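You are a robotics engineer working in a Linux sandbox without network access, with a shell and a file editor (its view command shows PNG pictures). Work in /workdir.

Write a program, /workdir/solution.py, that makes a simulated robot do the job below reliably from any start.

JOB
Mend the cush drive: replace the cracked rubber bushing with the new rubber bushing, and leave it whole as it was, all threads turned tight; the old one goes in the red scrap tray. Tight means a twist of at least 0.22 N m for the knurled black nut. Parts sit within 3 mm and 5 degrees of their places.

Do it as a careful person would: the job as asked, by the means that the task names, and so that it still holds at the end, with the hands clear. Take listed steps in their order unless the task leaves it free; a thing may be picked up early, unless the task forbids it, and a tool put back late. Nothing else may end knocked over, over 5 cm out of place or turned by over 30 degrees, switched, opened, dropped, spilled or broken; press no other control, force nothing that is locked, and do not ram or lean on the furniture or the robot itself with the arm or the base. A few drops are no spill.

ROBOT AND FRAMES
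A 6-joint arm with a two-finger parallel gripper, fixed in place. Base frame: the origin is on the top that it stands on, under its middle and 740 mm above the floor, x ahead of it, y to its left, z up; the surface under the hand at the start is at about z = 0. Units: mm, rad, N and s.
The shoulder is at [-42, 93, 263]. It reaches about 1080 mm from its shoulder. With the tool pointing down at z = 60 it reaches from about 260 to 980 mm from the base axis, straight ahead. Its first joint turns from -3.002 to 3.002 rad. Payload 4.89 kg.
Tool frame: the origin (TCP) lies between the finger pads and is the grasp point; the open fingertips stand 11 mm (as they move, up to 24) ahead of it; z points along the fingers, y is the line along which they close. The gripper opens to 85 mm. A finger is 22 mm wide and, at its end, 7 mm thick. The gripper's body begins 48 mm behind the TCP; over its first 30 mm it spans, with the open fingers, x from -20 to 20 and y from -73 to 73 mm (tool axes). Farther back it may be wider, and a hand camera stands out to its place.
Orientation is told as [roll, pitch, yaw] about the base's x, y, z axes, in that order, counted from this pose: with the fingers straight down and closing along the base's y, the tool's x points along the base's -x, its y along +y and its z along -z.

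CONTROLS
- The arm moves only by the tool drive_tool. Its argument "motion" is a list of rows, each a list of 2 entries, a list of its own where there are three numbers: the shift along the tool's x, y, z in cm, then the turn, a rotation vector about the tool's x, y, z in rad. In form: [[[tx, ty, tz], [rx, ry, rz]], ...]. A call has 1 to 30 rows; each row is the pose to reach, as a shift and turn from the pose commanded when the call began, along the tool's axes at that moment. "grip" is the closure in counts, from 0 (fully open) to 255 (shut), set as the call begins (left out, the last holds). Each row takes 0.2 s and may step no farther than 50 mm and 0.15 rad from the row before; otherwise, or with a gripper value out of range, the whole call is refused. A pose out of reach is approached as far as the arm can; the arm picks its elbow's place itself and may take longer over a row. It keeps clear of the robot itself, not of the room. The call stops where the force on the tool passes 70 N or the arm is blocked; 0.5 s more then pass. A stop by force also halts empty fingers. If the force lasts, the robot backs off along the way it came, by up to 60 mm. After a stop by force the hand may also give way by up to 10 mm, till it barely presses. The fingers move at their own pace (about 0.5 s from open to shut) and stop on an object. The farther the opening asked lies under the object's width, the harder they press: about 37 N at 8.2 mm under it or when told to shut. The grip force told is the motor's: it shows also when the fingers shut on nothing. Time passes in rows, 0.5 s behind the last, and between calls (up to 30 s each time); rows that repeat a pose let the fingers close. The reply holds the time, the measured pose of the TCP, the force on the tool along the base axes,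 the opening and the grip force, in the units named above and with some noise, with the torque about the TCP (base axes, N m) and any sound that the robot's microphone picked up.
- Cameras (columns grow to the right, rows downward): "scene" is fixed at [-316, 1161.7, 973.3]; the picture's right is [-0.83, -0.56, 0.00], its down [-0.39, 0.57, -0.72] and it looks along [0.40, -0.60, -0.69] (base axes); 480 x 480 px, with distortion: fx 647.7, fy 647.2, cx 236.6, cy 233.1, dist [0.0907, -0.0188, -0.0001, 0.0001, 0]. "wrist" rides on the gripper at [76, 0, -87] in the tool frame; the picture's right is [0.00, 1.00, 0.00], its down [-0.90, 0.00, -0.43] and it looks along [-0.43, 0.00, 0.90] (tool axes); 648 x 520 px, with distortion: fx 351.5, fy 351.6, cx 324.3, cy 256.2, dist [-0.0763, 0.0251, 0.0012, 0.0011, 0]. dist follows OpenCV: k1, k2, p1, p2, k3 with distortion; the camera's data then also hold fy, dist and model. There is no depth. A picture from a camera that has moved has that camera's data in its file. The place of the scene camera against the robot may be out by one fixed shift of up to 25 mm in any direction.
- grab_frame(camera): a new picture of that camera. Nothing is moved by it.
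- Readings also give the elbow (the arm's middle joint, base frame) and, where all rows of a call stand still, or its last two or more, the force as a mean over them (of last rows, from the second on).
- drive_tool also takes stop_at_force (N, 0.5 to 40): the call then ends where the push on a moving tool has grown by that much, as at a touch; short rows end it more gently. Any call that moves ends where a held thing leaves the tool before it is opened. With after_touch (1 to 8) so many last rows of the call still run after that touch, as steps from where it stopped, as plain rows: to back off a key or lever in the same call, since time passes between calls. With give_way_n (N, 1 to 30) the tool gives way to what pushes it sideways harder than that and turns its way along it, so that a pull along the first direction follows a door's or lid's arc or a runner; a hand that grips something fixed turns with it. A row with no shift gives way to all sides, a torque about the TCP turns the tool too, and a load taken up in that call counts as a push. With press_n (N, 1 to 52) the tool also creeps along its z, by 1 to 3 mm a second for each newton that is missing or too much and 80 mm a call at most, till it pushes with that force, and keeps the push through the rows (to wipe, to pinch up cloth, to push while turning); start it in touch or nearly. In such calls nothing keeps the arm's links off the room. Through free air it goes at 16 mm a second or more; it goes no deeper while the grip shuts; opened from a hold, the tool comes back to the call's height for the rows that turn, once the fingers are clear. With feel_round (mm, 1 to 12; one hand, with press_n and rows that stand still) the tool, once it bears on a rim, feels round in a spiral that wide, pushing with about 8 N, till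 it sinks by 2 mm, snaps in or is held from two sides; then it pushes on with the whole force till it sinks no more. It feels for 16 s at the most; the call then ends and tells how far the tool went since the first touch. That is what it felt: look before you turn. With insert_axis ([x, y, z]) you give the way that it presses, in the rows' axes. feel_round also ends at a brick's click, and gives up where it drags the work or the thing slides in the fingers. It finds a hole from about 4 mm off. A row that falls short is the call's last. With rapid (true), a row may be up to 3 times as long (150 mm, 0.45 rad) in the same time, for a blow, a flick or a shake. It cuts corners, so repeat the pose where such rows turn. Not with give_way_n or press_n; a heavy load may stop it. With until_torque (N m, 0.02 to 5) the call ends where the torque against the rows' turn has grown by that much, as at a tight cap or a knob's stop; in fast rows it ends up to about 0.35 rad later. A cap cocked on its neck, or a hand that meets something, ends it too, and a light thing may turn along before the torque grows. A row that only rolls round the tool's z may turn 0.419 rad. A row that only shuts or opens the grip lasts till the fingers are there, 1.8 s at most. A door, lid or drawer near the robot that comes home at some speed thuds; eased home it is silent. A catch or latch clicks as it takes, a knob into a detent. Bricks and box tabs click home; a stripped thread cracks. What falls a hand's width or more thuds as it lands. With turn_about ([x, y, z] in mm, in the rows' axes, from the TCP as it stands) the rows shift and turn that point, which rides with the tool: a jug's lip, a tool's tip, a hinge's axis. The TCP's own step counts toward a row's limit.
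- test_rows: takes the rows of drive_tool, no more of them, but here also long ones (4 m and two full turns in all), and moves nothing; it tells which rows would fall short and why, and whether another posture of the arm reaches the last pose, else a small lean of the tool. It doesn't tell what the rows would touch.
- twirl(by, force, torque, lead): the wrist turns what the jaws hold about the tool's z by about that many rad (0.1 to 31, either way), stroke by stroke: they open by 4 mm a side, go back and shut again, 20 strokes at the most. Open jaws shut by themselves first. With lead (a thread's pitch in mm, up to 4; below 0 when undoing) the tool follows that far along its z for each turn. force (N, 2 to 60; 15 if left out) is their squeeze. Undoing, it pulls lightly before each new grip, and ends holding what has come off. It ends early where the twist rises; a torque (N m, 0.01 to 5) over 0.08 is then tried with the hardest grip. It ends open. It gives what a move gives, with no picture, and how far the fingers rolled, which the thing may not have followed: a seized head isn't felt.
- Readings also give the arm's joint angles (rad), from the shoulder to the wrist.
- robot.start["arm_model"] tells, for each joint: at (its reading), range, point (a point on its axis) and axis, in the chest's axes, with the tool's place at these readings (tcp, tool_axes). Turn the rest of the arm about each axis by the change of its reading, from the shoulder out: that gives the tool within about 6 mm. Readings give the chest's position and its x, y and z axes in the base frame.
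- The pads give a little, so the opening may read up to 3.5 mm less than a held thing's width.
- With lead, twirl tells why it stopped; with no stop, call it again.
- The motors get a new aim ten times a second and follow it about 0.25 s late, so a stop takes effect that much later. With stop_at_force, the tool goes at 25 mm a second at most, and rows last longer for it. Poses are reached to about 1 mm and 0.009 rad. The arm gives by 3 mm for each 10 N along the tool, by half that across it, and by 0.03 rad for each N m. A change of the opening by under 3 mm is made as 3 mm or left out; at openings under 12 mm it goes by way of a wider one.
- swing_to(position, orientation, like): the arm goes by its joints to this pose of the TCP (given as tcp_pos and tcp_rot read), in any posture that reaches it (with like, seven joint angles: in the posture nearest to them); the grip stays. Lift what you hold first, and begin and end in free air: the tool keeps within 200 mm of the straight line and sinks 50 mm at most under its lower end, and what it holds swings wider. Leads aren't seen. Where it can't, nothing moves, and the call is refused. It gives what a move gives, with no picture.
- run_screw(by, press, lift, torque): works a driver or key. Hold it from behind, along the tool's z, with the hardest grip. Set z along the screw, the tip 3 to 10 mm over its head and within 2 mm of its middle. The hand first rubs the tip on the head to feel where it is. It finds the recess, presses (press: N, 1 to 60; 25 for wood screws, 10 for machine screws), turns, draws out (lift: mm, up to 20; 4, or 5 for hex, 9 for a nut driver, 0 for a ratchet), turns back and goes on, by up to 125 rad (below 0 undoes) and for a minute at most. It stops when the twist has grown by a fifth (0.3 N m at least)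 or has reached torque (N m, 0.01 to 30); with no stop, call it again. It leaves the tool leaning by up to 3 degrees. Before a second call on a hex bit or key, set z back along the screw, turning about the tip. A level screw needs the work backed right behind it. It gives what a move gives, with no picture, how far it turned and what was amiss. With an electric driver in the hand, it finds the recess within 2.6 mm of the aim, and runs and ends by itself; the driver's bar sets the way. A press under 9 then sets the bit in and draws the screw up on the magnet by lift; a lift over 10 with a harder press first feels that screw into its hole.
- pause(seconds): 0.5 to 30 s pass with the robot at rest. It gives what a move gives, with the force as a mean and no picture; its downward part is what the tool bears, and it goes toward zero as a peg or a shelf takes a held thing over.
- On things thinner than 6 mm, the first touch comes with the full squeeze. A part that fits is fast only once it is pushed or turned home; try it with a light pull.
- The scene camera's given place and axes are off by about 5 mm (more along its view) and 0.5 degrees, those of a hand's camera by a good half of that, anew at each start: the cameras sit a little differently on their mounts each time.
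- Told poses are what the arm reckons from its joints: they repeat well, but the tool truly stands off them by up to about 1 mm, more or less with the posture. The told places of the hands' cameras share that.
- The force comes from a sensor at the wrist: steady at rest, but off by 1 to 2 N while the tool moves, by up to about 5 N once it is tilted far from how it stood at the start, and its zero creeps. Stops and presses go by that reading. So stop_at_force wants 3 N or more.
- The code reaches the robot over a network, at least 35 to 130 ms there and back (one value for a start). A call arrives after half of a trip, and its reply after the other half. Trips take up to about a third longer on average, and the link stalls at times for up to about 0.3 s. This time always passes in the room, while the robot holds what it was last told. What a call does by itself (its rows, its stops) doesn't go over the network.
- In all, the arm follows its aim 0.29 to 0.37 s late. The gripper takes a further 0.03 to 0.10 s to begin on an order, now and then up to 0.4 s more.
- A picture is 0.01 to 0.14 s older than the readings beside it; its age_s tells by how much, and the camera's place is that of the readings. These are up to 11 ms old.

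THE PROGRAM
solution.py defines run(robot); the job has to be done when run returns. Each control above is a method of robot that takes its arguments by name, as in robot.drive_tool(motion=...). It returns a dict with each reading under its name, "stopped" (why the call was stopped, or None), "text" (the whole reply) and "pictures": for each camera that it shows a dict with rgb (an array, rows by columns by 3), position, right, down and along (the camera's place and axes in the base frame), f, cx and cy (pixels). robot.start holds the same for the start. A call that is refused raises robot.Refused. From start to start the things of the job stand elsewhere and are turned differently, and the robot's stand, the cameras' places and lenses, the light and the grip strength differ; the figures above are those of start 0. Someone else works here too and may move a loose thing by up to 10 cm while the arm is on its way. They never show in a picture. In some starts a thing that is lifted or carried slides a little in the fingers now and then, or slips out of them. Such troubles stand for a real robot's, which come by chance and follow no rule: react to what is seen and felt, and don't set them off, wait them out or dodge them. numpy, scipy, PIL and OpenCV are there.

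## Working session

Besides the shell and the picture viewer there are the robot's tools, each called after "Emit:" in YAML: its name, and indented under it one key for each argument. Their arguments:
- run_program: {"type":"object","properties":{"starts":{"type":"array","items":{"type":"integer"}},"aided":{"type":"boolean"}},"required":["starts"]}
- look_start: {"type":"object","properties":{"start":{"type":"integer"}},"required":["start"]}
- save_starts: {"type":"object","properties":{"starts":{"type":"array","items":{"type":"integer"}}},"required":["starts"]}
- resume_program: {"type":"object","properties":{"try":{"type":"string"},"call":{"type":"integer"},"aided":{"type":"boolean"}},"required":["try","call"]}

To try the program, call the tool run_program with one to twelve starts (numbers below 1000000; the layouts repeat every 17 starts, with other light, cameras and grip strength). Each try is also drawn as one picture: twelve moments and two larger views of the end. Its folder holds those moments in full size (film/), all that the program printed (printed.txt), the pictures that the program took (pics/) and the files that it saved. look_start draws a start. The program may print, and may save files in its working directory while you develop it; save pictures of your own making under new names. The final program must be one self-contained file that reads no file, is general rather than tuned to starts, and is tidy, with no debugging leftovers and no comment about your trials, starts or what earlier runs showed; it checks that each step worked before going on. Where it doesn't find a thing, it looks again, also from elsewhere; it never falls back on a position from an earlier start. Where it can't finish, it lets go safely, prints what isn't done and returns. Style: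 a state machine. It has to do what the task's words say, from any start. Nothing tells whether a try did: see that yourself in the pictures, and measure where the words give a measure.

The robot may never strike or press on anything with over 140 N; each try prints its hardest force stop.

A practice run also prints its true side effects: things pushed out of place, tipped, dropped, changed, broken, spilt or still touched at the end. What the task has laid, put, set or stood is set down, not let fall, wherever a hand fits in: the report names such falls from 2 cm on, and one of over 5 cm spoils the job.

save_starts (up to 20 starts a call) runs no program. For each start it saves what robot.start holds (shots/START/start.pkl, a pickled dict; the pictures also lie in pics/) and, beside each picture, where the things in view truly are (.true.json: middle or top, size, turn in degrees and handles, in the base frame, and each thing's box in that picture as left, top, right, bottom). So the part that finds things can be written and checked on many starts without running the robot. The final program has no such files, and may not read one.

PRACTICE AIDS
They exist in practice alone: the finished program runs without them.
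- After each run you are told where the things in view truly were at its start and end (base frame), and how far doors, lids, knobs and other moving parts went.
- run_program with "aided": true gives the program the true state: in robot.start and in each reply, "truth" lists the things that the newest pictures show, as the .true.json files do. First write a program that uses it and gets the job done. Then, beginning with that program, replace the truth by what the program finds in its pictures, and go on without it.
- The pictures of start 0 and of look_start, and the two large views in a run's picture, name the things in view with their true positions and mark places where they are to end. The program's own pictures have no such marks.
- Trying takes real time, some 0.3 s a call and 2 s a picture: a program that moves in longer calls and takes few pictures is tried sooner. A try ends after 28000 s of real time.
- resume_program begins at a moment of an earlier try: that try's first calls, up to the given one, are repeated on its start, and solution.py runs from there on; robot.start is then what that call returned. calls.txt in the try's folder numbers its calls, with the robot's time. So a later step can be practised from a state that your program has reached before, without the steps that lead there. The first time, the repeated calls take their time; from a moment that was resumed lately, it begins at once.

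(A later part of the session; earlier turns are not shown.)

View /workdir/view/a.png

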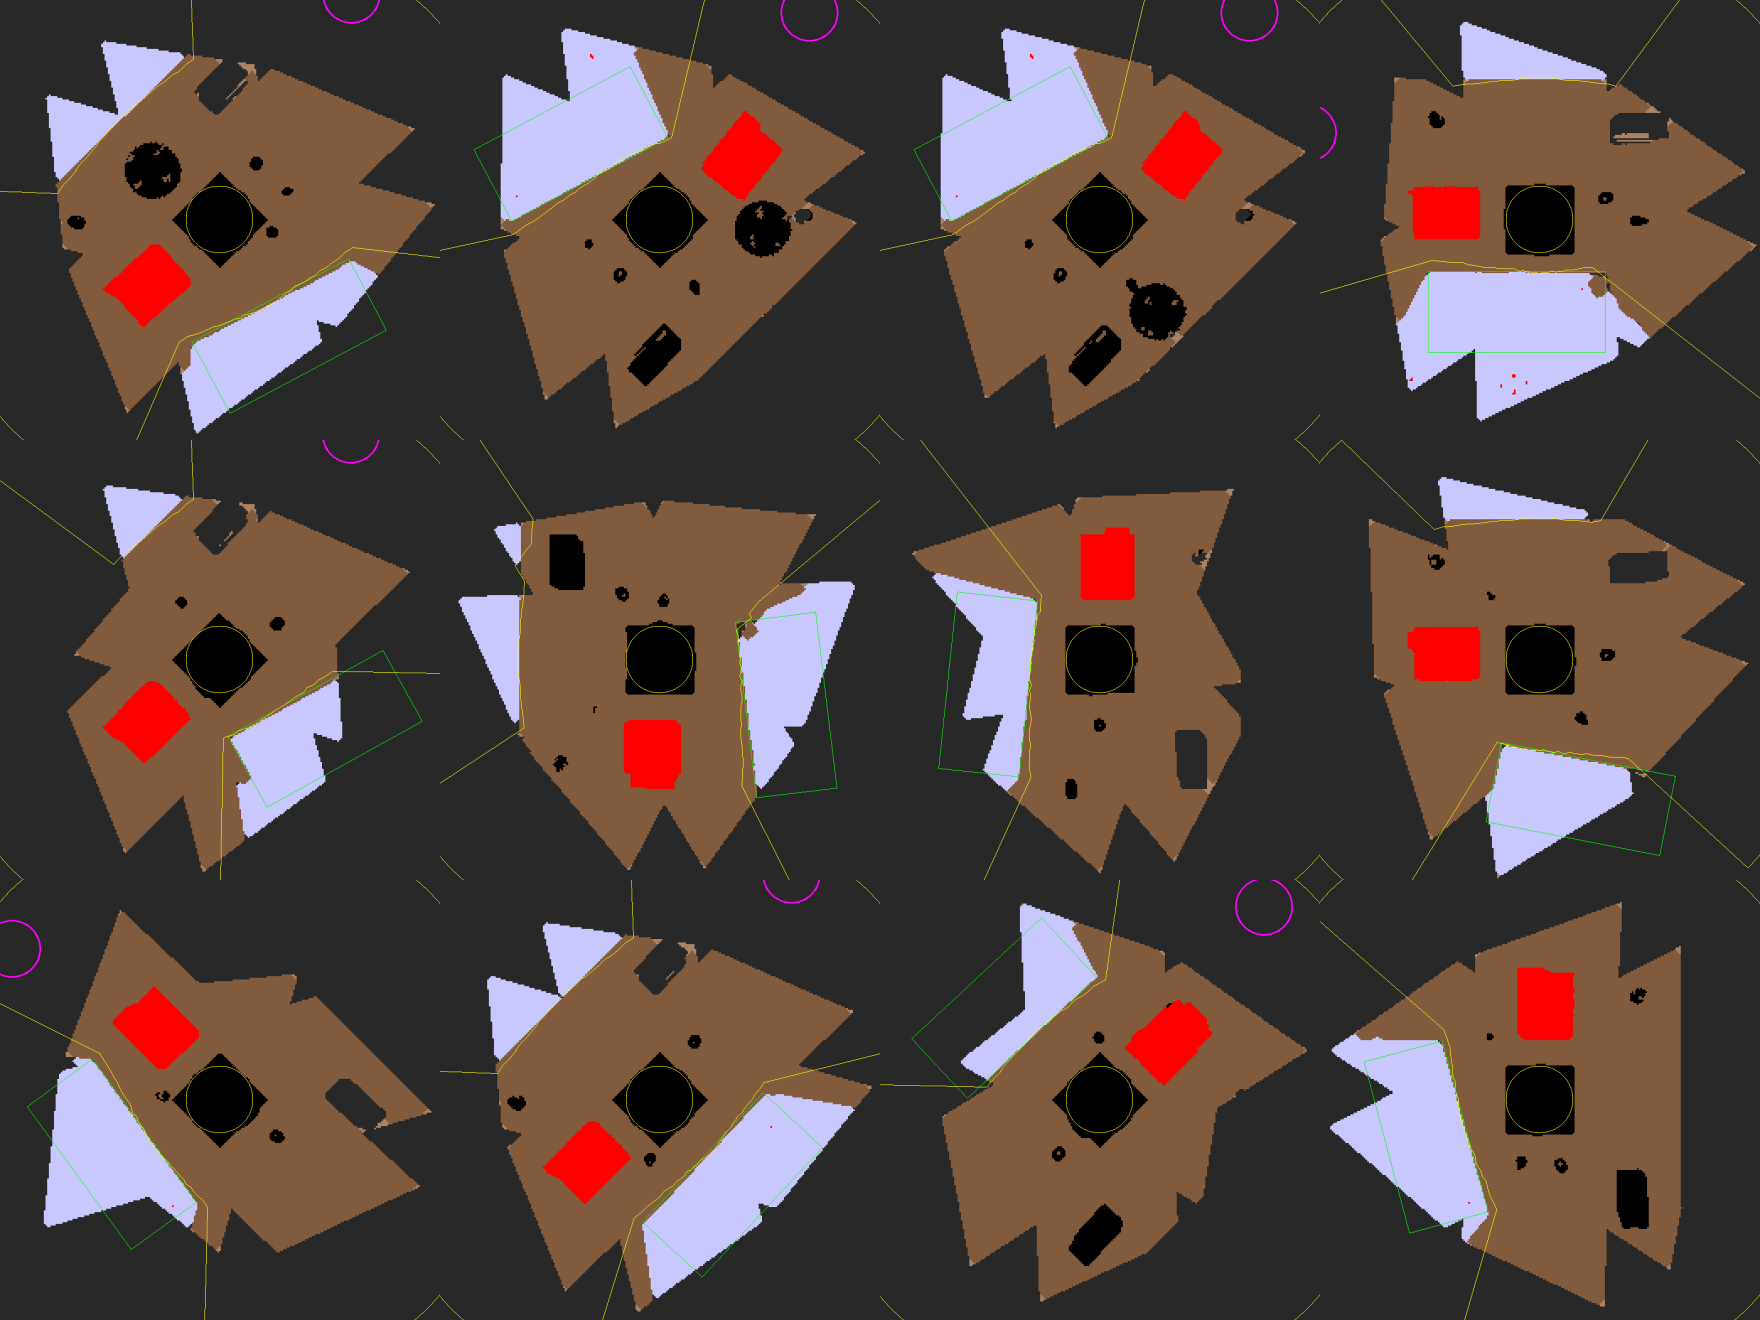

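```bash
cd /workdir && ls && wc -l src/*.py && cat mk.py && cat /tmp/p5.py && ls runs | tail -5
```

```text
an.py
dev.py
exp.py
explib.py
mk.py
mont.py
pics
queue.txt
runs
shots
slips.py
solution.py
src
src_v1
src_v2
src_v3
start0
tr.sh
tv.py
view
vis0.py
  174 src/a_head.py
  395 src/b_vision.py
   66 src/c_bench.py
  196 src/d_arm.py
  813 src/e_job.py
    4 src/z_tail.py
 1648 total
"""mk.py [final] | [stop=STATE] [resume=runs/xxx:call] [patch=file]"""
import sys, glob
src=''.join(open(f).read() for f in sorted(glob.glob('/workdir/src/*.py')))
a=dict(x.split('=') if '=' in x else (x,1) for x in sys.argv[1:])
if 'final' not in a:
    cfg=''
    if 'stop' in a: cfg+=f"_STOP_AT = {a['stop']!r}\n"
    if 'drop' in a:
        n,seed,*p=a['drop'].split(','); cfg+=f"_DROP = {dict(n=int(n),seed=int(seed),p=dict(zip(['nut','collar','sprocket carrier','cracked bushing','new bushing'],map(float,p))))!r}\n"
    if 'resume' in a:
        r,c=a['resume'].split(':'); f=glob.glob(f'/workdir/runs/{r}*/**/state_{c}.txt',recursive=True)[0]
        cfg+=f"_RESUME = ({c}, {open(f).read()!r})\n"
    src+=open('/workdir/dev.py').read().replace('#CONFIG\n',cfg)
    if 'patch' in a: src+='\n'+open(a['patch']).read()
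else:
    src=''.join(l for l in src.splitlines(True) if not l.lstrip().startswith("print('dbg"))
compile(src,'s','exec'); open('/workdir/solution.py','w').write(src); print(len(src.split('\n')),'lines')
# practice experiment: the carrier is let fall at the hub's edge again and again
_N = [0]
def _exp_fit(job):
    arm, part, rng = job.arm, job.part, job.arm.robot.rng
    side = direction(arm.position[:2] - job.axle); side += wrap(job.drive_yaw - side, QUARTER) * (rng.random() < .5)
    r, foot = rng.uniform(70, 84), rng.uniform(123, 135)
    xy = job.axle + r * heading(side)
    job.carry(xy, foot, job.seat_yaw() if rng.random() < .5 else arm.yaw)
    arm.open_to(60); arm.roll(0, hold=4); part.place = Place.LOST
    job.withdraw(); job.robot.pause(seconds=3)
    _N[0] += 1; part.tries = 0; job.snags = []
    st = job.review()
    seen = [t for l in open('log.jsonl').readlines()[-6:] for t in _json.loads(l)['truth'] if t['name'] == _NAMES[part.name]]
    print('dbg EXP', part.name, 'side', round(np.degrees(side)), 'r', round(r), seen and (round(distance(seen[-1]['centre'][:2], job.axle)), seen[-1]['centre'][2], seen[-1]['tilt']))
    return State.DONE if _N[0] >= 7 else st
_init = Job.__init__
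def _exp_init(job, robot):
    _init(job, robot); job.moves = [(job.nut, Place.BENCH), (job.collar, Place.BENCH), (job.carrier, Place.BENCH), (job.carrier, Place.HOME)]
Job.__init__, Job.fit, Job.MOST_TRIES = _exp_init, _exp_fit, 9
041_start60
041_start61
041_start62
042_start29
042_start60
```

```bash
cd /workdir && cat src/a_head.py src/b_vision.py
```

```text
"""Mends the cush drive: swaps its cracked rubber bushing for the new one and builds it up again.

The program is a state machine (class Job). It finds the drive, trues the hand camera on the carrier's bolts,
and then works through a list of moves, each of which takes one part from where it is to where it has to go.
After every move, and after every mishap, it looks all round the drive to see where that part really is.
Lengths are in mm and angles in rad, in the robot's base frame; the bench top is z = 0.
"""
from contextlib import suppress
from dataclasses import dataclass
from enum import Enum, auto
from functools import cached_property, lru_cache
from itertools import chain, product

import cv2
import numpy as np
from scipy import ndimage
from scipy.optimize import least_squares
from scipy.spatial.transform import Rotation

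TURN = 2 * np.pi
QUARTER = np.pi / 2
EVERY_WAY = np.linspace(0, TURN, 24, endpoint=False)
LIGHT, WARMTH = range(2)

# The drive
AXLE_TOP = 136.0
POCKET_RIM = 65.0        # the top of the wheel's hub
HUB_RADIUS = 79.0
DRIVE_RADIUS = 82.0
PLATE_RADIUS = 125.0     # takes in the corners of its base plate
BOLT_CIRCLE = 42.43      # radius on which the carrier's bolts, its pins and the bushings lie
BOLT_HEIGHT = 39.4       # middle of a bolt's head over the carrier's foot
DISC_HEIGHT = 37.0       # the sprocket's face over the carrier's foot
PIN_SPAN = 70.5          # over two neighbouring pins
PITCH = 1.5
TIGHT = 0.22             # N m, asked for
TIGHTEN_TO = 0.38        # N m, aimed at
TRAY_HEIGHT = 30.0

# The hand
FINGERTIPS = 24.0        # how far they stand ahead of the TCP
PINCH = 16.0             # how far ahead of the TCP a fallen part is taken
TAKING_LEAN = -0.5       # of the hand as it takes a small part that is to be tipped over
CARRIER_LEANS = -0.8, 1.2    # as it takes the inverted carrier, and as it lets go of it
GIVE = 0.3               # mm that the arm yields along the tool for each N
STROKE = 5.6             # roll of one stroke on the nut
OVER_THE_DRIVE = AXLE_TOP + 24 + FINGERTIPS
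LOOKOUT_HEIGHT = 340.0
LOOKOUTS = ((215, -2.6), (215, -0.5), (215, 1.6),      # the TCP's height over the drive, and the wrist's angle
            (LOOKOUT_HEIGHT, 2.6), (LOOKOUT_HEIGHT, 0.5), (LOOKOUT_HEIGHT, -1.6))

# Balls that stand for the hand, as x, y, z in the tool's axes and radius. A finger's y counts from its pad.
FINGER_BALLS = np.array([(-7, 4, 20, 4), (7, 4, 20, 4), (0, 16, -30, 16)])
BODY_BALLS = np.array([(0, -46, -64, 20), (0, 0, -64, 20), (0, 46, -64, 20), (76, 0, -87, 25),
                       (0, 0, -120, 42), (0, 0, -180, 42), (0, 0, -242, 50)])
CRAMPED = 8.0            # a crowding at which something is sure to be touched


@dataclass(frozen=True)
class Edge:
    """A circle on a part, at which the picture's light or warmth rises (+1) or falls (-1) outwards."""
    radius: float
    height: float
    channel: int
    sign: int


@dataclass(frozen=True)
class Shape:
    """A round part. Heights count from its foot."""
    radius: float        # outermost
    height: float
    width: float         # where the fingers take it
    grip: float          # height of the TCP in the grasp
    seat: float          # z of its foot in the drive
    entry: float         # z of its foot where it first meets the drive
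    home: float          # a foot under this z has passed all that it could catch on
    way: tuple           # how high its foot is carried, by its distance from the axle
    face: tuple          # radii between which its top face is of one colour
    looks: tuple         # sets of edges, one of which shows
    on_axle: tuple = None    # the edges that show there, if they are others than on the bench
    pale: bool = False
    boss: tuple = None       # radius and height of a narrower piece at its foot

    @property
    def opening(self):
        return self.width + 12

    @property
    def lookalike(self):
        """The turn after which the lying part looks much the same. A pale one mirrors the wood and so seems square."""
        return QUARTER if self.pale else np.pi


OFF_THE_AXLE = ((50, AXLE_TOP + 9), (65, 112), (100, 112), (130, 50))
NUT = Shape(radius=17, height=14, width=33.5, grip=24.5, seat=117, entry=AXLE_TOP, home=133, way=OFF_THE_AXLE,
            face=(9, 16), boss=(12.5, 4), on_axle=(Edge(16.75, 14, WARMTH, 1),),
            looks=((Edge(7.9, 14, WARMTH, -1), Edge(16.75, 14, WARMTH, 1)),        # upright
                   (Edge(7.9, 14, WARMTH, -1), Edge(16.75, 10, WARMTH, 1))))       # inverted
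COLLAR = Shape(radius=13, height=18, width=26, grip=26, seat=99, entry=AXLE_TOP, home=112, way=OFF_THE_AXLE,
               face=(8.5, 12.5), pale=True, on_axle=(Edge(13, 18, LIGHT, -1), Edge(13, 18, WARMTH, 1)),
               looks=((Edge(8, 18, WARMTH, -1), Edge(13, 18, WARMTH, 1)),          # dull
                      (Edge(8, 18, LIGHT, 1), Edge(13, 18, LIGHT, -1))))           # in a glare
CARRIER = Shape(radius=69, height=42, width=44, grip=56.5, seat=57, entry=114, home=65,
                way=((82, 123), (94, 86), (122, 78), (140, 50)),
                face=(24, 59), looks=((Edge(11.24, 42.5, LIGHT, -1), Edge(16.45, 42.5, LIGHT, 1)),))
BUSHING = Shape(radius=14, height=32, width=27.5, grip=33, seat=45, entry=POCKET_RIM, home=59,
                way=((100, 87), (130, 50)), face=(9.5, 13.5), looks=((Edge(9, 32, LIGHT, -1),),))


class Stance(Enum):
    UPRIGHT = auto()
    LYING = auto()
    INVERTED = auto()


@dataclass(frozen=True)
class Sighting:
    """A loose part as a picture shows it. The yaw of a lying part points from its top to its foot."""
    xy: np.ndarray
    stance: Stance = Stance.UPRIGHT
    yaw: float = 0.0


class Trouble(Exception):
    """A step did not work out."""


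def ramp(value, low, high):
    return np.clip((value - low) / (high - low), 0, 1)


def wrap(angle, period=TURN):
    return (angle + period / 2) % period - period / 2


def heading(angle):
    return np.stack([np.cos(angle), np.sin(angle)], -1)


def direction(vector):
    return np.arctan2(vector[1], vector[0])


def distance(a, b):
    return np.linalg.norm(np.asarray(a) - b, axis=-1)


def at_height(xy, z):
    xy = np.asarray(xy, float)
    return np.concatenate([xy, np.broadcast_to(z, xy.shape[:-1])[..., None]], -1)


def unit(vectors):
    return vectors / distance(vectors, 0)[..., None]


def spaced(line, step):
    """Points at even steps along a line through the given ones, without the first."""
    run = np.r_[0, np.cumsum(distance(line[1:], line[:-1]))]
    stops = np.linspace(0, run[-1], int(run[-1] / step) + 2)[1:]
    return np.stack([np.interp(stops, run, coordinate) for coordinate in np.transpose(line)], -1)


def grid(centre, reach, step):
    """Square field of xy places round a centre."""
    line = np.arange(-round(reach / step), round(reach / step) + 1) * step
    return np.stack(np.meshgrid(line, line, indexing='ij'), -1) + np.asarray(centre, float)


def ring_kernel(inner, outer, step):
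    radius = distance(grid((0, 0), outer + step, step), 0)
    return (ramp(radius, inner - step / 2, inner + step / 2) * ramp(radius, outer + step / 2, outer - step / 2)
            ).astype(np.float32)


# ---------------------------------------------------------------------------------------------------- seeing

def recent_property(method):
    """A property whose value is kept for the last few objects only, as it takes much memory."""
    return property(lru_cache(maxsize=6)(method))


class View:
    """A picture with its camera. The colour maps run from 0 to 1 and are reckoned against the bench's wood."""

    def __init__(self, picture, position=None):
        self.rgb = np.asarray(picture['rgb'])
        self.focal = np.array([picture['f'], picture.get('fy', picture['f'])])
        self.centre = np.array([picture['cx'], picture['cy']])
        self.distortion = np.asarray(picture.get('dist', np.zeros(5)), float)
        axes = np.column_stack([picture['right'], picture['down'], picture['along']])
        self.axes = self.told_axes = Rotation.from_matrix(axes).as_matrix()
        self.position = self.told_position = np.array(picture['position'] if position is None else position, float)
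        self.last_row = self.rgb.shape[0] - 1
        self.change = None

    def remount(self, error):
        """Corrects the camera's place by a shift and a turn, both in its own axes."""
        self.position = self.told_position + self.told_axes @ error[:3]
        self.axes = self.told_axes @ Rotation.from_rotvec(error[3:]).as_matrix()
        return self

    def project(self, points):
        local = (np.asarray(points, float) - self.position) @ self.axes
        depth = np.maximum(local[..., 2], 1e-3)
        x, y = np.clip(local[..., 0] / depth, -1.5, 1.5), np.clip(local[..., 1] / depth, -1.5, 1.5)
        k1, k2, p1, p2, k3 = self.distortion
        r2 = x * x + y * y
        gain = 1 + r2 * (k1 + r2 * (k2 + r2 * k3))
        bent = [x * gain + 2 * p1 * x * y + p2 * (r2 + 2 * x * x), y * gain + 2 * p2 * x * y + p1 * (r2 + 2 * y * y)]
        return np.stack(bent, -1) * self.focal + self.centre

    def sample(self, image, points):
        """The image's values at points in space, and whether each of them is in sight above the fingers."""
        pixels = self.project(points)
        column, row = pixels[..., 0], pixels[..., 1]
        seen = (column >= 0) & (column <= self.rgb.shape[1] - 1) & (row >= 0) & (row <= self.last_row)
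        return ndimage.map_coordinates(image, [row, column], order=1, mode='nearest'), seen

    @property
    def smooth(self):
        return cv2.GaussianBlur(self.rgb.astype(np.float32), (0, 0), 0.7) + 4

    @cached_property
    def wood_colour(self):
        red, green, blue = self.smooth[:int(self.last_row):2, ::2].reshape(-1, 3).T
        wood = (abs(np.log(red / green) - 0.29) < 0.19) & (abs(np.log(green / blue) - 0.4) < 0.22) & (green > 45)
        if wood.sum() < 200:
            wood[:] = True
        return np.median(green[wood]) * np.float32([np.median((red / green)[wood]), 1, np.median((blue / green)[wood])])

    @recent_property
    def tone(self):
        """Redness, yellowness and lightness, each 0 on plain wood."""
        red, green, blue = np.log(self.smooth / self.wood_colour).transpose(2, 0, 1)
        return red - green, green - blue, np.log(self.smooth.sum(2) / self.wood_colour.sum())

    @recent_property
    def channels(self):
        """LIGHT and WARMTH, scaled so that a clear edge is a step of 1 or more in either."""
        red, _, blue = (self.smooth / self.wood_colour).transpose(2, 0, 1)
        return 9 * np.sqrt(blue), 10 * (red - 0.56 * blue)

    @property
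    def red(self):
        return ramp(self.tone[0], 0.35, 0.55)

    @recent_property
    def gold(self):
        """Yellower than any mix of wood and grey, which holds in a glare too."""
        return ramp(self.tone[1] - 1.4 * self.tone[0], 0.19, 0.33) * (1 - self.red)

    @recent_property
    def plain(self):
        """Black, grey, white or blue: anything colder or much darker than wood."""
        cold = ramp(self.tone[0] + self.tone[1], -0.17, -0.33)
        dark = ramp(self.tone[2], -0.7, -1.0)
        return np.maximum(cold, dark) * (1 - self.red) * (1 - self.gold)

    @property
    def wood(self):
        return (1 - self.red) * (1 - self.gold) * (1 - self.plain)

    @property
    def brown(self):
        """Wood, or rubber that has perished."""
        return ramp(self.tone[0] + self.tone[1], -0.5, -0.38) * (1 - self.red) * (1 - self.gold)

    def compare(self, before, colour, body):
        """Maps where a colour is new since an earlier picture from the same place, or lies within a body's outline."""
        column, row = self.project(body[0]) - before.project(body[0])
        old, new = ndimage.shift(before.tone, (0, row, column), order=1, mode='nearest'), np.array(self.tone)
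        beyond = np.maximum(new - ndimage.maximum_filter(old, (1, 3, 3)), ndimage.minimum_filter(old, (1, 3, 3)) - new)
        change = ramp(np.max([beyond[0], beyond[1], 0.4 * beyond[2]], 0), 0.08, 0.2).astype(np.float32)
        cv2.fillConvexPoly(change, cv2.convexHull(self.project(body).round().astype(np.int32)), 1)
        self.change = change * getattr(self, colour)


def ring_mean(views, colour, places, z, radii):
    """For each place of a grid, the mean of a colour on a level ring round it, and how much of the ring shows."""
    step = places[1, 0, 0] - places[0, 0, 0]
    total = count = 0
    for view in views:
        values, seen = view.sample(getattr(view, colour), at_height(places, z))
        total, count = total + values * seen, count + seen
    kernel = ring_kernel(*radii, step)
    kernel /= kernel.sum()
    mean, shown = (cv2.filter2D(field.astype(np.float32), -1, kernel, borderType=cv2.BORDER_CONSTANT)
                   for field in (total / np.maximum(count, 1), count > 0))
    return mean / np.maximum(shown, 0.05), shown


def peaks(score, places, least, apart, most=4):
    """The places of the highest scores, best first."""
    score, found = score.copy(), []
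    while len(found) < most and score.max() >= least:
        found.append(places[np.unravel_index(score.argmax(), score.shape)])
        score[distance(places, found[-1]) < apart] = -np.inf
    return found


def sprocket_places(view, centre, reach, foot, step=3.0, least=0.45):
    """Places where a gold disc of the sprocket's size shows."""
    places = grid(centre, reach + 90, step)
    inside, shown = ring_mean([view], 'gold', places, foot + DISC_HEIGHT, CARRIER.face)
    outside, _ = ring_mean([view], 'gold', places, foot + DISC_HEIGHT, (70, 88))
    return peaks((inside - outside) * ramp(shown, 0.2, 0.7), places, least, 80)


OUTWARD = at_height(heading(np.linspace(0, TURN, 48, endpoint=False)), 0)


def bolt_places(xy, yaw):
    return xy + BOLT_CIRCLE * heading(yaw + QUARTER * (np.arange(4) + 0.5))


def find_bolts(view, xy, foot):
    """The carrier's yaw (within a quarter turn) and the points in space of those bolt heads that show."""
    z = foot + BOLT_HEIGHT
    yaws = np.linspace(0, QUARTER, 45, endpoint=False)
    heads = np.array([bolt_places(xy, yaw) for yaw in yaws])[:, :, None, None] + grid((0, 0), 5, 2.5)
    gold, seen = view.sample(view.gold, at_height(heads, z))
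    yaw = yaws[((1 - gold) * seen).sum((1, 2, 3)).argmax()]
    bolts = {}
    for index, place in enumerate(bolt_places(xy, yaw)):
        for reach in (13, 11, 11):
            patch = grid(place, 15, 0.4)
            yellowness, seen = view.sample(view.tone[1], at_height(patch, z))
            radius = distance(patch, place)
            head, round_it = np.percentile(yellowness[radius < 7], 25), np.median(yellowness[abs(radius - 13) < 2])
            weight = ramp(yellowness, 0.4 * head + 0.6 * round_it, 0.6 * head + 0.4 * round_it - 1e-6)
            weight *= radius < reach
            if round_it - head < 0.25 or not seen[radius < 9].all():
                break
            place = np.tensordot(weight, patch, 2) / weight.sum()
        else:
            if 90 < weight.sum() * 0.4 ** 2 < 260:
                bolts[index] = at_height(place, z)
    return yaw, bolts


def carrier_pose(view, xy, foot):
    """The carrier's middle and its yaw within a quarter turn, from its bolts; None if too few of them show."""
    yaw, bolts = find_bolts(view, xy, foot)
    if len(bolts) < 3:
        return None
    heads = np.array(list(bolts.values()))[:, :2]
    fit = least_squares(lambda pose: (bolt_places(pose[:2], pose[2])[list(bolts)] - heads).ravel(), [*xy, yaw])
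    return (fit.x[:2], fit.x[2]) if abs(fit.fun).max() < 1.5 else None


def fit_leaning(views, guesses, stance):
    """Fits the carrier, in any attitude, to the gold in several views; None if it doesn't fit.

    A pose, guessed or found, is the middle of its upper end and its axis. A ring is a radius, a height and its gold.
    """
    rings = ((12, 0, 0), (17, 0, 0), (27, -7, 1), (54, -5, 1), (60, -5, 1), (72, -6, 0), (78, -6, 0))
    if stance is Stance.INVERTED:
        rings = ((6, -22, 0), (13, -22, 1), (19, -22, 1), (50, -22, 1), (57, -32, 1), (71, -34, 0), (77, -34, 0))
    model = np.concatenate([radius * OUTWARD + [0, 0, z] for radius, z, _ in rings])
    wanted = np.repeat([gold for *_, gold in rings], len(OUTWARD))

    def misses(values, images):
        points = values[:3] + Rotation.from_rotvec([*values[3:], 0]).apply(model)
        samples = [view.sample(image, points) for view, image in zip(views, images)]
        return np.concatenate([np.where(seen, gold - wanted, 0.2) for gold, seen in samples])

    poses = [np.r_[hub, np.cross([0, 0, 1], axis)[:2]] for hub, axis in guesses]
    for blur in 8, 3, 1.2:
        images = [cv2.GaussianBlur(view.gold, (0, 0), blur) for view in views]
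        fits = [least_squares(misses, pose, args=[images], x_scale=[5, 5, 5, 0.1, 0.1], max_nfev=25) for pose in poses]
        fits.sort(key=lambda fit: fit.cost)
        poses = [fit.x for fit in fits[:4]]
    best = fits[0]
    axis = Rotation.from_rotvec([*best.x[3:], 0]).apply([0, 0, 1.0])
    misfit = np.mean(best.fun.reshape(len(views), -1) ** 2, 1).max()
    print('dbg leaning', round(misfit, 3), round(np.mean(best.fun ** 2), 3), best.x[:3], round(np.degrees(np.arccos(axis[2])), 1), round(np.degrees(direction(axis))), 'centre', best.x[:3] - 21 * axis)
    return (best.x[:3], axis) if misfit < 0.2 and axis[2] > 0.4 else None


def pins_frame(views, top, axis):
    """The attitude of the inverted carrier, with x and y along the sides of its square of pins."""
    tilt = Rotation.align_vectors(axis, [0, 0, 1])[0]
    ring = tilt.apply(BOLT_CIRCLE * OUTWARD)
    fourfold = np.exp(4j * direction(OUTWARD.T))
    total = 0
    for view, depth in product(views, (1, 8, 15)):
        gold, seen = view.sample(view.gold, top - depth * axis + ring)
        total += (1 - gold) * seen @ fourfold
    return tilt * Rotation.from_euler('z', np.angle(-total) / 4)


def fit_camera(sightings, xy, yaw):
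    """Fits the hand camera's mounting error and the drive's place to bolt heads seen from several sides.

    A sighting is a view, the bolt's number and its pixel. Gives the error, xy, yaw and the miss in pixels.
    """
    spread = np.array([3, 3, 3, 0.006, 0.006, 0.006])

    def misses(values):
        bolts = at_height(bolt_places(values[6:8], values[8]), CARRIER.seat + BOLT_HEIGHT)
        pixels = [view.remount(values[:6]).project(bolts[index]) - pixel for view, index, pixel in sightings]
        return np.concatenate(pixels + [0.3 * values[:6] / spread])

    fit = least_squares(misses, np.r_[np.zeros(6), xy, yaw], loss='soft_l1', f_scale=0.4,
                        x_scale=np.r_[spread, 3, 3, 0.02])
    return fit.x[:6], fit.x[6:8], fit.x[8], np.median(abs(fit.fun))


def edge_support(view, edges, feet):
    """How clearly a part's edges show, from -1 to 1, for each of several places of its foot."""
    support = []
    for edge in edges:
        middles = feet[..., None, :] + [0, 0, edge.height]
        inner, outer = (view.sample(view.channels[edge.channel], middles + (edge.radius + side) * OUTWARD)[0]
                        for side in (-0.9, 0.9))
        support.append(np.tanh(edge.sign * (outer - inner)).mean(-1))
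    return np.mean(support, 0)


def match_edges(view, shape, foot, reach):
    """Looks within reach of a point for the foot of a part. Gives it and the share of its edges that show."""
    feet = at_height(grid(foot[:2], reach, 0.8), foot[2]).reshape(-1, 3)
    fits = [fit_edges(view, edges, feet[edge_support(view, edges, feet).argmax()]) for edges in shape.looks]
    return max(fits, key=lambda fit: fit[1])


def on_seat(views, shape, seat):
    """The height of the foot of a part that is on its seat, home or not; None if it is not there."""
    feet = np.stack([at_height(grid(seat, 2, 1.0), z) for z in np.arange(shape.seat - 3, shape.entry + 3, 0.5)])
    support = np.mean([edge_support(view, shape.on_axle or shape.looks[0], feet) for view in views], 0)
    print('dbg seat', round(support.max(), 2), feet[np.unravel_index(support.argmax(), support.shape)] - [*seat, shape.seat])
    return feet[..., 2].flat[support.argmax()] if support.max() > 0.55 else None


def fit_edges(view, edges, foot):
    """Moves a part's foot sideways till its edges lie on the steepest slopes in the picture."""
    for reach in (3.0, 2.0):
        steps = np.arange(-reach - 0.5, reach + 0.6, 0.25)
        between = steps[2:-2]
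        found = []
        for edge in edges:
            offset = edge.radius * OUTWARD + [0, 0, edge.height]
            pixel = view.project(foot + offset)
            along = view.project(foot + offset + 0.1 * np.cross([0, 0, 1], OUTWARD)) - pixel
            normal = unit(along[:, ::-1] * [-1, 1])
            line = pixel[:, None] + steps[:, None] * normal[:, None]
            profile = ndimage.map_coordinates(view.channels[edge.channel], [line[..., 1], line[..., 0]], order=1,
                                              mode='nearest')
            slope = edge.sign * (profile[:, 4:] - profile[:, :-4])
            steepest = slope.max(1)
            weight = np.maximum(slope - 0.75 * steepest[:, None], 0)
            weight *= abs(between - between[slope.argmax(1), None]) < 1.6
            target = pixel + normal * (weight @ between / (weight.sum(1) + 1e-9))[:, None]
            found.append((offset, normal, target, steepest > 0.25))
        offsets, normals, targets, clear = map(np.concatenate, zip(*found))
        if clear.sum() < 8:
            return foot, 0.0
        points, normals, targets = foot + offsets[clear], normals[clear], targets[clear]
        fit = least_squares(lambda move: ((view.project(points + [*move, 0]) - targets) * normals).sum(1),
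                            [0, 0], loss='cauchy', f_scale=0.6)
        foot = foot + [*fit.x, 0]
    return foot, np.sum(abs(fit.fun) < 1.2) / len(clear)


def blobs(view, shape, centre, reach):
    """Places on the bench with a plain patch of about this part's size."""
    places = grid(centre, reach + 30, 2.0 if reach < 200 else 3.0)
    inside, shown = ring_mean([view], 'plain', places, 0.7 * shape.height, (0, shape.face[1]))
    outside, _ = ring_mean([view], 'plain', places, 0.7 * shape.height, (shape.radius + 7, shape.radius + 19))
    return peaks((inside - outside) * (shown > 0.95) * (distance(places, centre) < reach), places, 0.18, 26, most=8)


def amid_wood(view, xy, radius):
    """Whether the bench's wood shows round most of a thing of this radius."""
    wood, seen = view.sample(view.wood, at_height(xy + (radius + 18) * heading(EVERY_WAY), 0))
    return seen.mean() > 0.6 and wood[seen].mean() > 0.55


def outline_match(view, shape, xy, yaw=None):
    """Slides the outline of a part, lying with this yaw or else upright, over the picture near xy.

    Gives how well it parts plain colour from the rest, from -1 to 1, and the best place for it.
    """
    middle = at_height(xy, shape.height / 2 if yaw is None else shape.radius)
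    axes = np.eye(3) if yaw is None else Rotation.from_euler('yz', [-QUARTER, yaw]).as_matrix()
    boss_radius, boss_height = shape.boss or (shape.radius, 0)
    outline = np.zeros((81, 81), np.uint8)
    for radius, ends in (boss_radius, (0, boss_height)), (shape.radius, (boss_height, shape.height)):
        rims = np.concatenate([radius * OUTWARD + [0, 0, z - shape.height / 2] for z in ends]) @ axes.T
        rays = middle + rims - view.position
        level = rims[:, :2] - rays[:, :2] * rims[:, 2:] / rays[:, 2:]
        cv2.fillConvexPoly(outline, cv2.convexHull(((level[:, ::-1] + 40) * 16).astype(np.int32)), 1, shift=4)
    border = cv2.dilate(outline, np.ones((3, 3), np.uint8), iterations=4) - outline
    places = grid(xy, 54, 1.0)
    plain = view.sample(view.plain, at_height(places, middle[2]))[0].astype(np.float32)
    match = cv2.matchTemplate(plain, (outline / outline.sum() - border / border.sum()).astype(np.float32), cv2.TM_CCORR)
    return match.max(), places[40:-40, 40:-40][np.unravel_index(match.argmax(), match.shape)]


def boss_shadow(view, foot):
    """How dark a band runs across the nut's face on the camera's side, as it does if the boss is on top."""
    arc = heading(direction(view.position - foot) + np.linspace(-0.8, 0.8, 15))
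    points = at_height(foot[:2] + np.arange(10, 15.6, 0.5)[:, None, None] * arc, foot[2] + NUT.height)
    return np.ptp(np.median(view.sample(view.tone[2], points)[0], 1))


def face_tone(view, shape, foot):
    """Median warmth and lightness of a part's top face."""
    radii = np.linspace(shape.face[0] + 0.8, shape.face[1] - 0.8, 4)[:, None, None]
    return tone_at(view, at_height(foot[:2] + radii * heading(EVERY_WAY), foot[2] + shape.height))


def tone_at(view, points):
    redness, yellowness, lightness = (np.median(view.sample(channel, points)[0]) for channel in view.tone)
    return redness + yellowness, lightness


def make_out(view, shape, xy):
    """How the small part near xy stands or lies on the bench; None if the thing there is something else."""
    foot, share = match_edges(view, shape, at_height(xy, 0), 16)
    if share > 0.6:
        inverted = shape is NUT and boss_shadow(view, foot) > 0.27
        sighting = Sighting(foot[:2], Stance.INVERTED if inverted else Stance.UPRIGHT)
        warmth, lightness = face_tone(view, shape, foot)
    else:
        matches = [(*outline_match(view, shape, xy, yaw), yaw) for yaw in np.linspace(0, TURN, 36, endpoint=False)]
        match, middle, yaw = max(matches, key=lambda candidate: candidate[0])
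        sighting = Sighting(middle, Stance.LYING, yaw) if match > 0.6 else None
        warmth, lightness = tone_at(view, at_height(grid(middle, 4, 1.0), 2 * shape.radius - 1))
        print('dbg lying', round(match, 2))
    print('dbg make_out', round(share, 2), round(warmth, 2), round(lightness, 2), sighting)
    return sighting if warmth < -0.1 and (lightness > -0.7 if shape.pale else lightness < -0.1) else None


def find_stray(views, drive, likelihood):
    """The middle of a small thing that has come into the compared views at a likely place; or None."""
    best, middle = 0.45, None
    for z in range(12, 125, 6):
        places = grid(drive, 400 if z < 20 else DRIVE_RADIUS + 45, 3.0)
        away = distance(places, drive)
        inside, shown = ring_mean(views, 'change', places, z, (0, 14))
        outside, _ = ring_mean(views, 'change', places, z, (26, 36))
        borne = away > 50 if z < 20 else (away > 20) & (away < DRIVE_RADIUS + 15)
        score = (inside - outside) * (shown > 0.9) * borne * likelihood(places)
        if score.max() > best:
            best, middle = score.max(), at_height(places[np.unravel_index(score.argmax(), score.shape)], z)
    print('dbg stray', round(best, 2), middle)
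    return middle


def find_tray(views, centre, reach):
    """The corners of the largest red patch, if it has a tray's size; else None."""
    step = 2.0
    places = grid(centre, reach, step)
    red, shown = np.min([ring_mean(views, 'red', places, z, (0, step)) for z in (0, TRAY_HEIGHT)], 0)
    labels, count = ndimage.label(ndimage.binary_fill_holes((red > 0.5) & (shown > 0.5)))
    if not count:
        return None
    box = cv2.minAreaRect(places[labels == np.bincount(labels[labels > 0]).argmax()].astype(np.float32))
    return cv2.boxPoints(box) if min(box[1]) > 80 and max(box[1]) < 190 else None


def inset(corners, xy):
    """How far places lie inside a rectangle; below 0 if they are outside."""
    if corners is None:
        return -np.inf
    return np.sum((xy[..., None, :] - corners) * unit(np.roll(corners, 1, 0) - corners), -1).min(-1)
```

```bash
cd /workdir && cat src/c_bench.py src/d_arm.py
```

```text
class Bench:
    """A map of the bench round the drive: where its wood is bare, and where its open, known part ends."""
    STEP = 4.0
    LOW_THINGS = 50.0        # the height reckoned for what lies about on it
    BULKY_THINGS = 270.0     # and for anything bulky at its edge, like the leaflet
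    SLANT = 0.36             # by which that leans back
    OPEN_TO = 380.0          # farther from the drive there may be walls that no picture shows
    SIDES = np.linspace(0, TURN, 120, endpoint=False)

    def __init__(self, drive, views):
        self.drive = drive
        self.places = grid(drive, 520, self.STEP)
        self.bare, self.red, gold, seen = np.zeros((4, *self.places.shape[:2]), bool)
        points = at_height(self.places, 0)
        for view in views:
            wood, shown = view.sample(cv2.GaussianBlur(view.wood, (0, 0), 1.5), points)
            for z in (0, 50, 100):
                passing = points + (view.position - points) * z / view.position[2]
                shown &= distance(passing[..., :2], drive) > DRIVE_RADIUS
            seen |= shown
            self.bare |= shown & (wood > 0.45)
            self.red |= shown & (view.sample(view.red, points)[0] > 0.5)
            gold |= shown & (view.sample(view.gold, points)[0] > 0.5)
        self.plate = distance(self.places, drive) < PLATE_RADIUS
        labels, _ = ndimage.label(ndimage.binary_opening(self.bare | self.red | gold | self.plate, iterations=3))
        known = ndimage.binary_fill_holes(labels == labels[self.plate].max())
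        self.from_edge = self.room_in(known) - self.room_in(~known)
        rim = ndimage.binary_opening(seen & ~known, iterations=2)
        bulky = ndimage.binary_propagation(rim & (self.from_edge < -60), mask=rim)
        self.from_bulky = self.room_in(~bulky) if bulky.any() else np.full(bulky.shape, 500.0)
        rays = drive + np.arange(0, 520, self.STEP)[:, None, None] * heading(self.SIDES)
        blocked = self.lookup(self.from_bulky, rays) < self.STEP / 2
        free_run = np.where(blocked.any(0), blocked.argmax(0) * self.STEP, 1000)
        self.free_run = ndimage.minimum_filter1d(free_run, 5, mode='wrap')    # from the drive to anything bulky

    def room_in(self, area):
        """For each place, the distance to the nearest one outside an area."""
        return ndimage.distance_transform_edt(area) * self.STEP

    def lookup(self, field, xy):
        cells = (np.atleast_2d(xy) - self.places[0, 0]) / self.STEP
        return ndimage.map_coordinates(field, np.moveaxis(cells, -1, 0), order=1, mode='nearest')

    def good_spots(self, radius, handiness, taken):
        """Places for a part, the best first: near the drive, and clear of all else and of the taken (xy, radius)."""
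        room = self.room_in(np.pad(self.bare & (self.from_edge > 0), 1))[1:-1, 1:-1]
        for xy, other in taken:
            room = np.minimum(room, distance(self.places, xy) - other)
        away = distance(self.places, self.drive)
        score = np.minimum(room - radius, 45) + 0.3 * np.minimum(self.from_edge, 120) - 0.25 * away + handiness
        spots = peaks(np.where((room > radius + 14) & (away > 150), score, -np.inf), self.places, -1000, 35, most=16)
        if not spots:
            raise Trouble('there is no free place on the bench')
        return spots

    def gaps(self, points, xy, radius):
        """How far points in space keep from the low things (bar a part at xy), the bulky ones, and the top."""
        free = self.bare | self.red | self.plate | (distance(self.places, xy) < radius + 10)
        places, z = points[..., :2], points[..., 2]
        sides = direction(np.moveaxis(places - self.drive, -1, 0))
        in_front = np.interp(sides, self.SIDES, self.free_run, period=TURN) - distance(places, self.drive)
        return [np.maximum(self.lookup(self.room_in(free), places), z - self.LOW_THINGS),
                np.max([self.lookup(self.from_bulky, places), in_front + self.SLANT * z, z - self.BULKY_THINGS], 0),
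                z + 20]


# ---------------------------------------------------------------------------------------------------- moving

def tool_axes(roll, pitch, yaw):
    return Rotation.from_euler('xyz', [roll, pitch, yaw]).as_matrix() @ np.diag([-1.0, 1.0, -1.0])


def closure(width):
    return int(np.clip((85.2 - width) * 3, 0, 255))


class Arm:
    """Drives the tool with its fingers pointing down. Rows count from the commanded pose, so it tracks that."""

    def __init__(self, robot):
        self.robot = robot
        self.reply = robot.start
        self.aim, self.aim_axes = self.position, self.axes
        self.least_width = None    # while a part is held: the opening that it needs at the least
        model = robot.start['arm_model']
        self.pivot = np.array(model['point'][0][:2])
        self.sideways = (np.array(model['tcp'][:2]) - self.pivot) @ model['axis'][1][:2]
        self.wrist_range = model['range'][-1][1] - 0.15
        camera = View(robot.start['pictures']['wrist'])
        self.camera_offset = (camera.position - self.position) @ camera.axes
        self.camera_error = np.zeros(6)

    @property
    def position(self):
        return np.array(self.reply['tcp_pos'], float)

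    @property
    def axes(self):
        return tool_axes(*self.reply['tcp_rot'])

    @property
    def yaw(self):
        return self.reply['tcp_rot'][2]

    @property
    def lean(self):
        return self.reply['tcp_rot'][1]

    @property
    def bank(self):
        return self.reply['tcp_rot'][0]

    @property
    def wrist(self):
        return self.reply['joint angles'][-1]

    @property
    def force(self):
        return np.array(self.reply.get('mean force', self.reply['contact_force']), float)

    @property
    def width(self):
        return self.reply['width']

    @property
    def holding(self):
        return self.least_width is not None

    def reaches(self, xy):
        return abs(distance(xy, self.pivot) - 585) < 300

    def reaches_easily(self, xy):
        return abs(distance(xy, self.pivot) - 555) < 225

    def within_reach(self, xy):
        """The nearest place that the hand can look down from."""
        away = distance(xy, self.pivot)
        return self.pivot + (xy - self.pivot) * np.clip(away, 420, 810) / away

    def bearing(self, xy):
        """The first joint's angle with the tool over xy."""
        x, y = (xy[..., :2] - self.pivot).T
        return np.arctan2(y, x) - np.arcsin(np.clip(self.sideways / np.hypot(x, y), -1, 1))

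    def wrist_for(self, xy, yaw):
        """The wrist's angle that gives the tool this yaw over xy."""
        return wrap(self.wrist + self.bearing(xy) - self.bearing(self.position) - (yaw - self.yaw))

    def yaw_for(self, xy, wrist):
        return self.wrist_for(xy, 0.0) - wrist

    def outline(self, tcps, yaws, lean, opening):
        """Balls that stand for the fingers' way, the hand and the wrist's links: middles for each pose, and radii."""
        finger = FINGER_BALLS + [0, opening / 2, 0, 0]
        between = [(0, y, 20, 3) for y in np.linspace(-opening / 2, opening / 2, 7)]
        balls = np.vstack([between, finger, finger * [1, -1, 1, 1], BODY_BALLS])
        axes = np.array([tool_axes(0, lean, yaw) for yaw in yaws])
        middles = tcps[:, None] + balls[:, :3] @ axes.transpose(0, 2, 1)
        left = at_height(heading(self.bearing(middles[:, -1]) + QUARTER), 0)
        bend = middles[:, -1] - 100 * unit(np.cross(axes[..., 2], left))
        return np.hstack([middles, np.stack([bend, bend - 105 * left], 1)]), np.r_[balls[:, 3], 60, 68]

    def look(self):
        picture = self.robot.grab_frame(camera='wrist')['pictures']['wrist']
        view = View(picture, self.position + View(picture).axes @ self.camera_offset)
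        view.last_row = view.project(self.position + self.axes @ [13, 0, FINGERTIPS])[1]
        return view.remount(self.camera_error)

    def drive(self, rows, **options):
        """Runs rows of (shift, turn) in the tool's axes. Tells whether the stop that was asked for ended them."""
        motion = [[[float(mm) / 10 for mm in shift], [float(angle) for angle in turn]] for shift, turn in rows]
        self.reply = self.robot.drive_tool(motion=motion, **options)
        stop, short = self.reply['stopped'], 'out of reach' in self.reply['text']
        way = self.aim_axes @ rows[-1][0]
        if stop and 'stop_at_force' in options and 'asked' in stop and not np.any(rows[-1][1]):
            self.aim = self.aim + way * ((self.position - self.aim) @ way) / (way @ way)
        elif stop or short or 'feel_round' in options:
            self.aim, self.aim_axes = self.position, self.axes
        else:
            self.aim = self.aim + way
            self.aim_axes = self.aim_axes @ Rotation.from_rotvec(rows[-1][1]).as_matrix()
        if 'press_n' in options:
            self.aim[2] = self.position[2] - GIVE * self.force[2]
        if self.holding and self.width < self.least_width - 2.5:
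            self.least_width = None
            raise Trouble('the part slipped out of the fingers')
        if short or stop and 'asked' not in stop and 'press_n' not in options:
            raise Trouble(stop or 'a pose was out of reach')
        return bool(stop)

    def move(self, *points, turn=0.0, lean=0.0, bank=0.0, **options):
        """Goes from point to point, evenly turning the tool, leaning it (camera up if positive) and banking it."""
        attitude = np.array([bank, lean, self.yaw + turn])
        swing = distance(attitude, self.reply['tcp_rot'])
        path = [self.aim]
        for point in points:
            count = int(np.ceil(max(distance(point, path[-1]) / 48, swing / 0.13 / len(points), 1)))
            path += list(np.linspace(path[-1], point, count + 1)[1:])
        attitudes = np.linspace(self.reply['tcp_rot'], attitude, len(path))
        rows = [((point - self.aim) @ self.aim_axes,
                 Rotation.from_matrix(self.aim_axes.T @ tool_axes(*attitude)).as_rotvec())
                for point, attitude in zip(path[1:], attitudes[1:])]
        self.drive(rows + rows[-1:], **options)
        lag = Rotation.from_matrix(self.axes @ self.aim_axes.T).as_rotvec()
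        self.aim = self.aim + 0.2 * (self.position - self.aim)
        self.aim_axes = Rotation.from_rotvec(0.3 * lag).as_matrix() @ self.aim_axes

    def roll(self, angle, rise=0.0, step=0.41, hold=0, **options):
        """Turns the wrist (clockwise from above if positive) while rising along the tool's own axis."""
        count = int(np.ceil(max(abs(angle) / step, abs(rise) / 48, 1)))
        parts = np.linspace(0, 1, count + 1)[0 if 'grip' in options else 1:]
        rows = [([0, 0, -rise * part], [0, 0, angle * part]) for part in parts]
        return self.drive(rows + rows[-1:] * hold, **options)

    def turn_to(self, xy, yaw):
        """Sets the wrist as it has to be for this yaw over xy, or as near to that as its range allows."""
        angle = np.clip(self.wrist_for(xy, yaw), -self.wrist_range, self.wrist_range) - self.wrist
        if abs(angle) > 0.01:
            self.roll(angle, hold=1)

    def follow(self, line):
        """Goes slowly along a line with the wrist at rest."""
        points = spaced(line, 14)
        for leg in np.array_split(points, len(points) // 28 + 1):
            self.move(*leg, turn=wrap(self.bearing(leg[-1]) - self.bearing(self.position)))

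    def rise_to(self, z):
        if self.position[2] < z - 2:
            self.roll(0, z - self.aim[2], hold=1)

    def go(self, xy, z, yaw):
        """Takes the empty hand to a pose; over the top of the drive, unless it is nearly there."""
        near = distance(self.position[:2], xy) < 15 and abs(wrap(yaw - self.yaw)) < 0.3
        top = z if near else max(z, OVER_THE_DRIVE)
        self.rise_to(top)
        wrist = np.clip(self.wrist_for(xy, yaw), -self.wrist_range, self.wrist_range)
        if abs(wrist - self.wrist) > 0.6:
            self.turn_to(xy, yaw)
        turn = self.wrist - wrist + wrap(self.bearing(xy) - self.bearing(self.position))
        points = [at_height(xy, top)] + [at_height(xy, top), at_height(xy, z)] * bool(top > z + 1)
        if distance(self.aim, points[-1]) > 2 or abs(turn) > 0.02:
            self.move(*points, turn=turn)

    def feel(self, length, force, gently=0.0, way=(0, 0, -1.0)):
        """Goes down or another way (back, by a negative length) till a touch, and slowly over the last stretch."""
        slow = min(gently, abs(length))
        stops = np.sign(length) * np.r_[np.linspace(0, abs(length) - slow, int((abs(length) - slow) / 48) + 2)[1:],
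                                        np.linspace(abs(length) - slow, abs(length), int(slow / 2) + 1)[1:]]
        return self.drive([(way @ self.aim_axes * stop, np.zeros(3)) for stop in stops], stop_at_force=force)

    def open_to(self, width, roll=0.0, rise=0.0):
        self.least_width = None
        self.roll(roll, rise, grip=closure(width))

    def shut_on(self, width, give_or_take=3.5, lightly=False):
        """Shuts the fingers and tells whether a thing of this width is between them."""
        self.roll(0, grip=closure(width - 2.5 if lightly else 0))
        if abs(self.width - width) < give_or_take:
            self.least_width = width - give_or_take
        return self.holding
```

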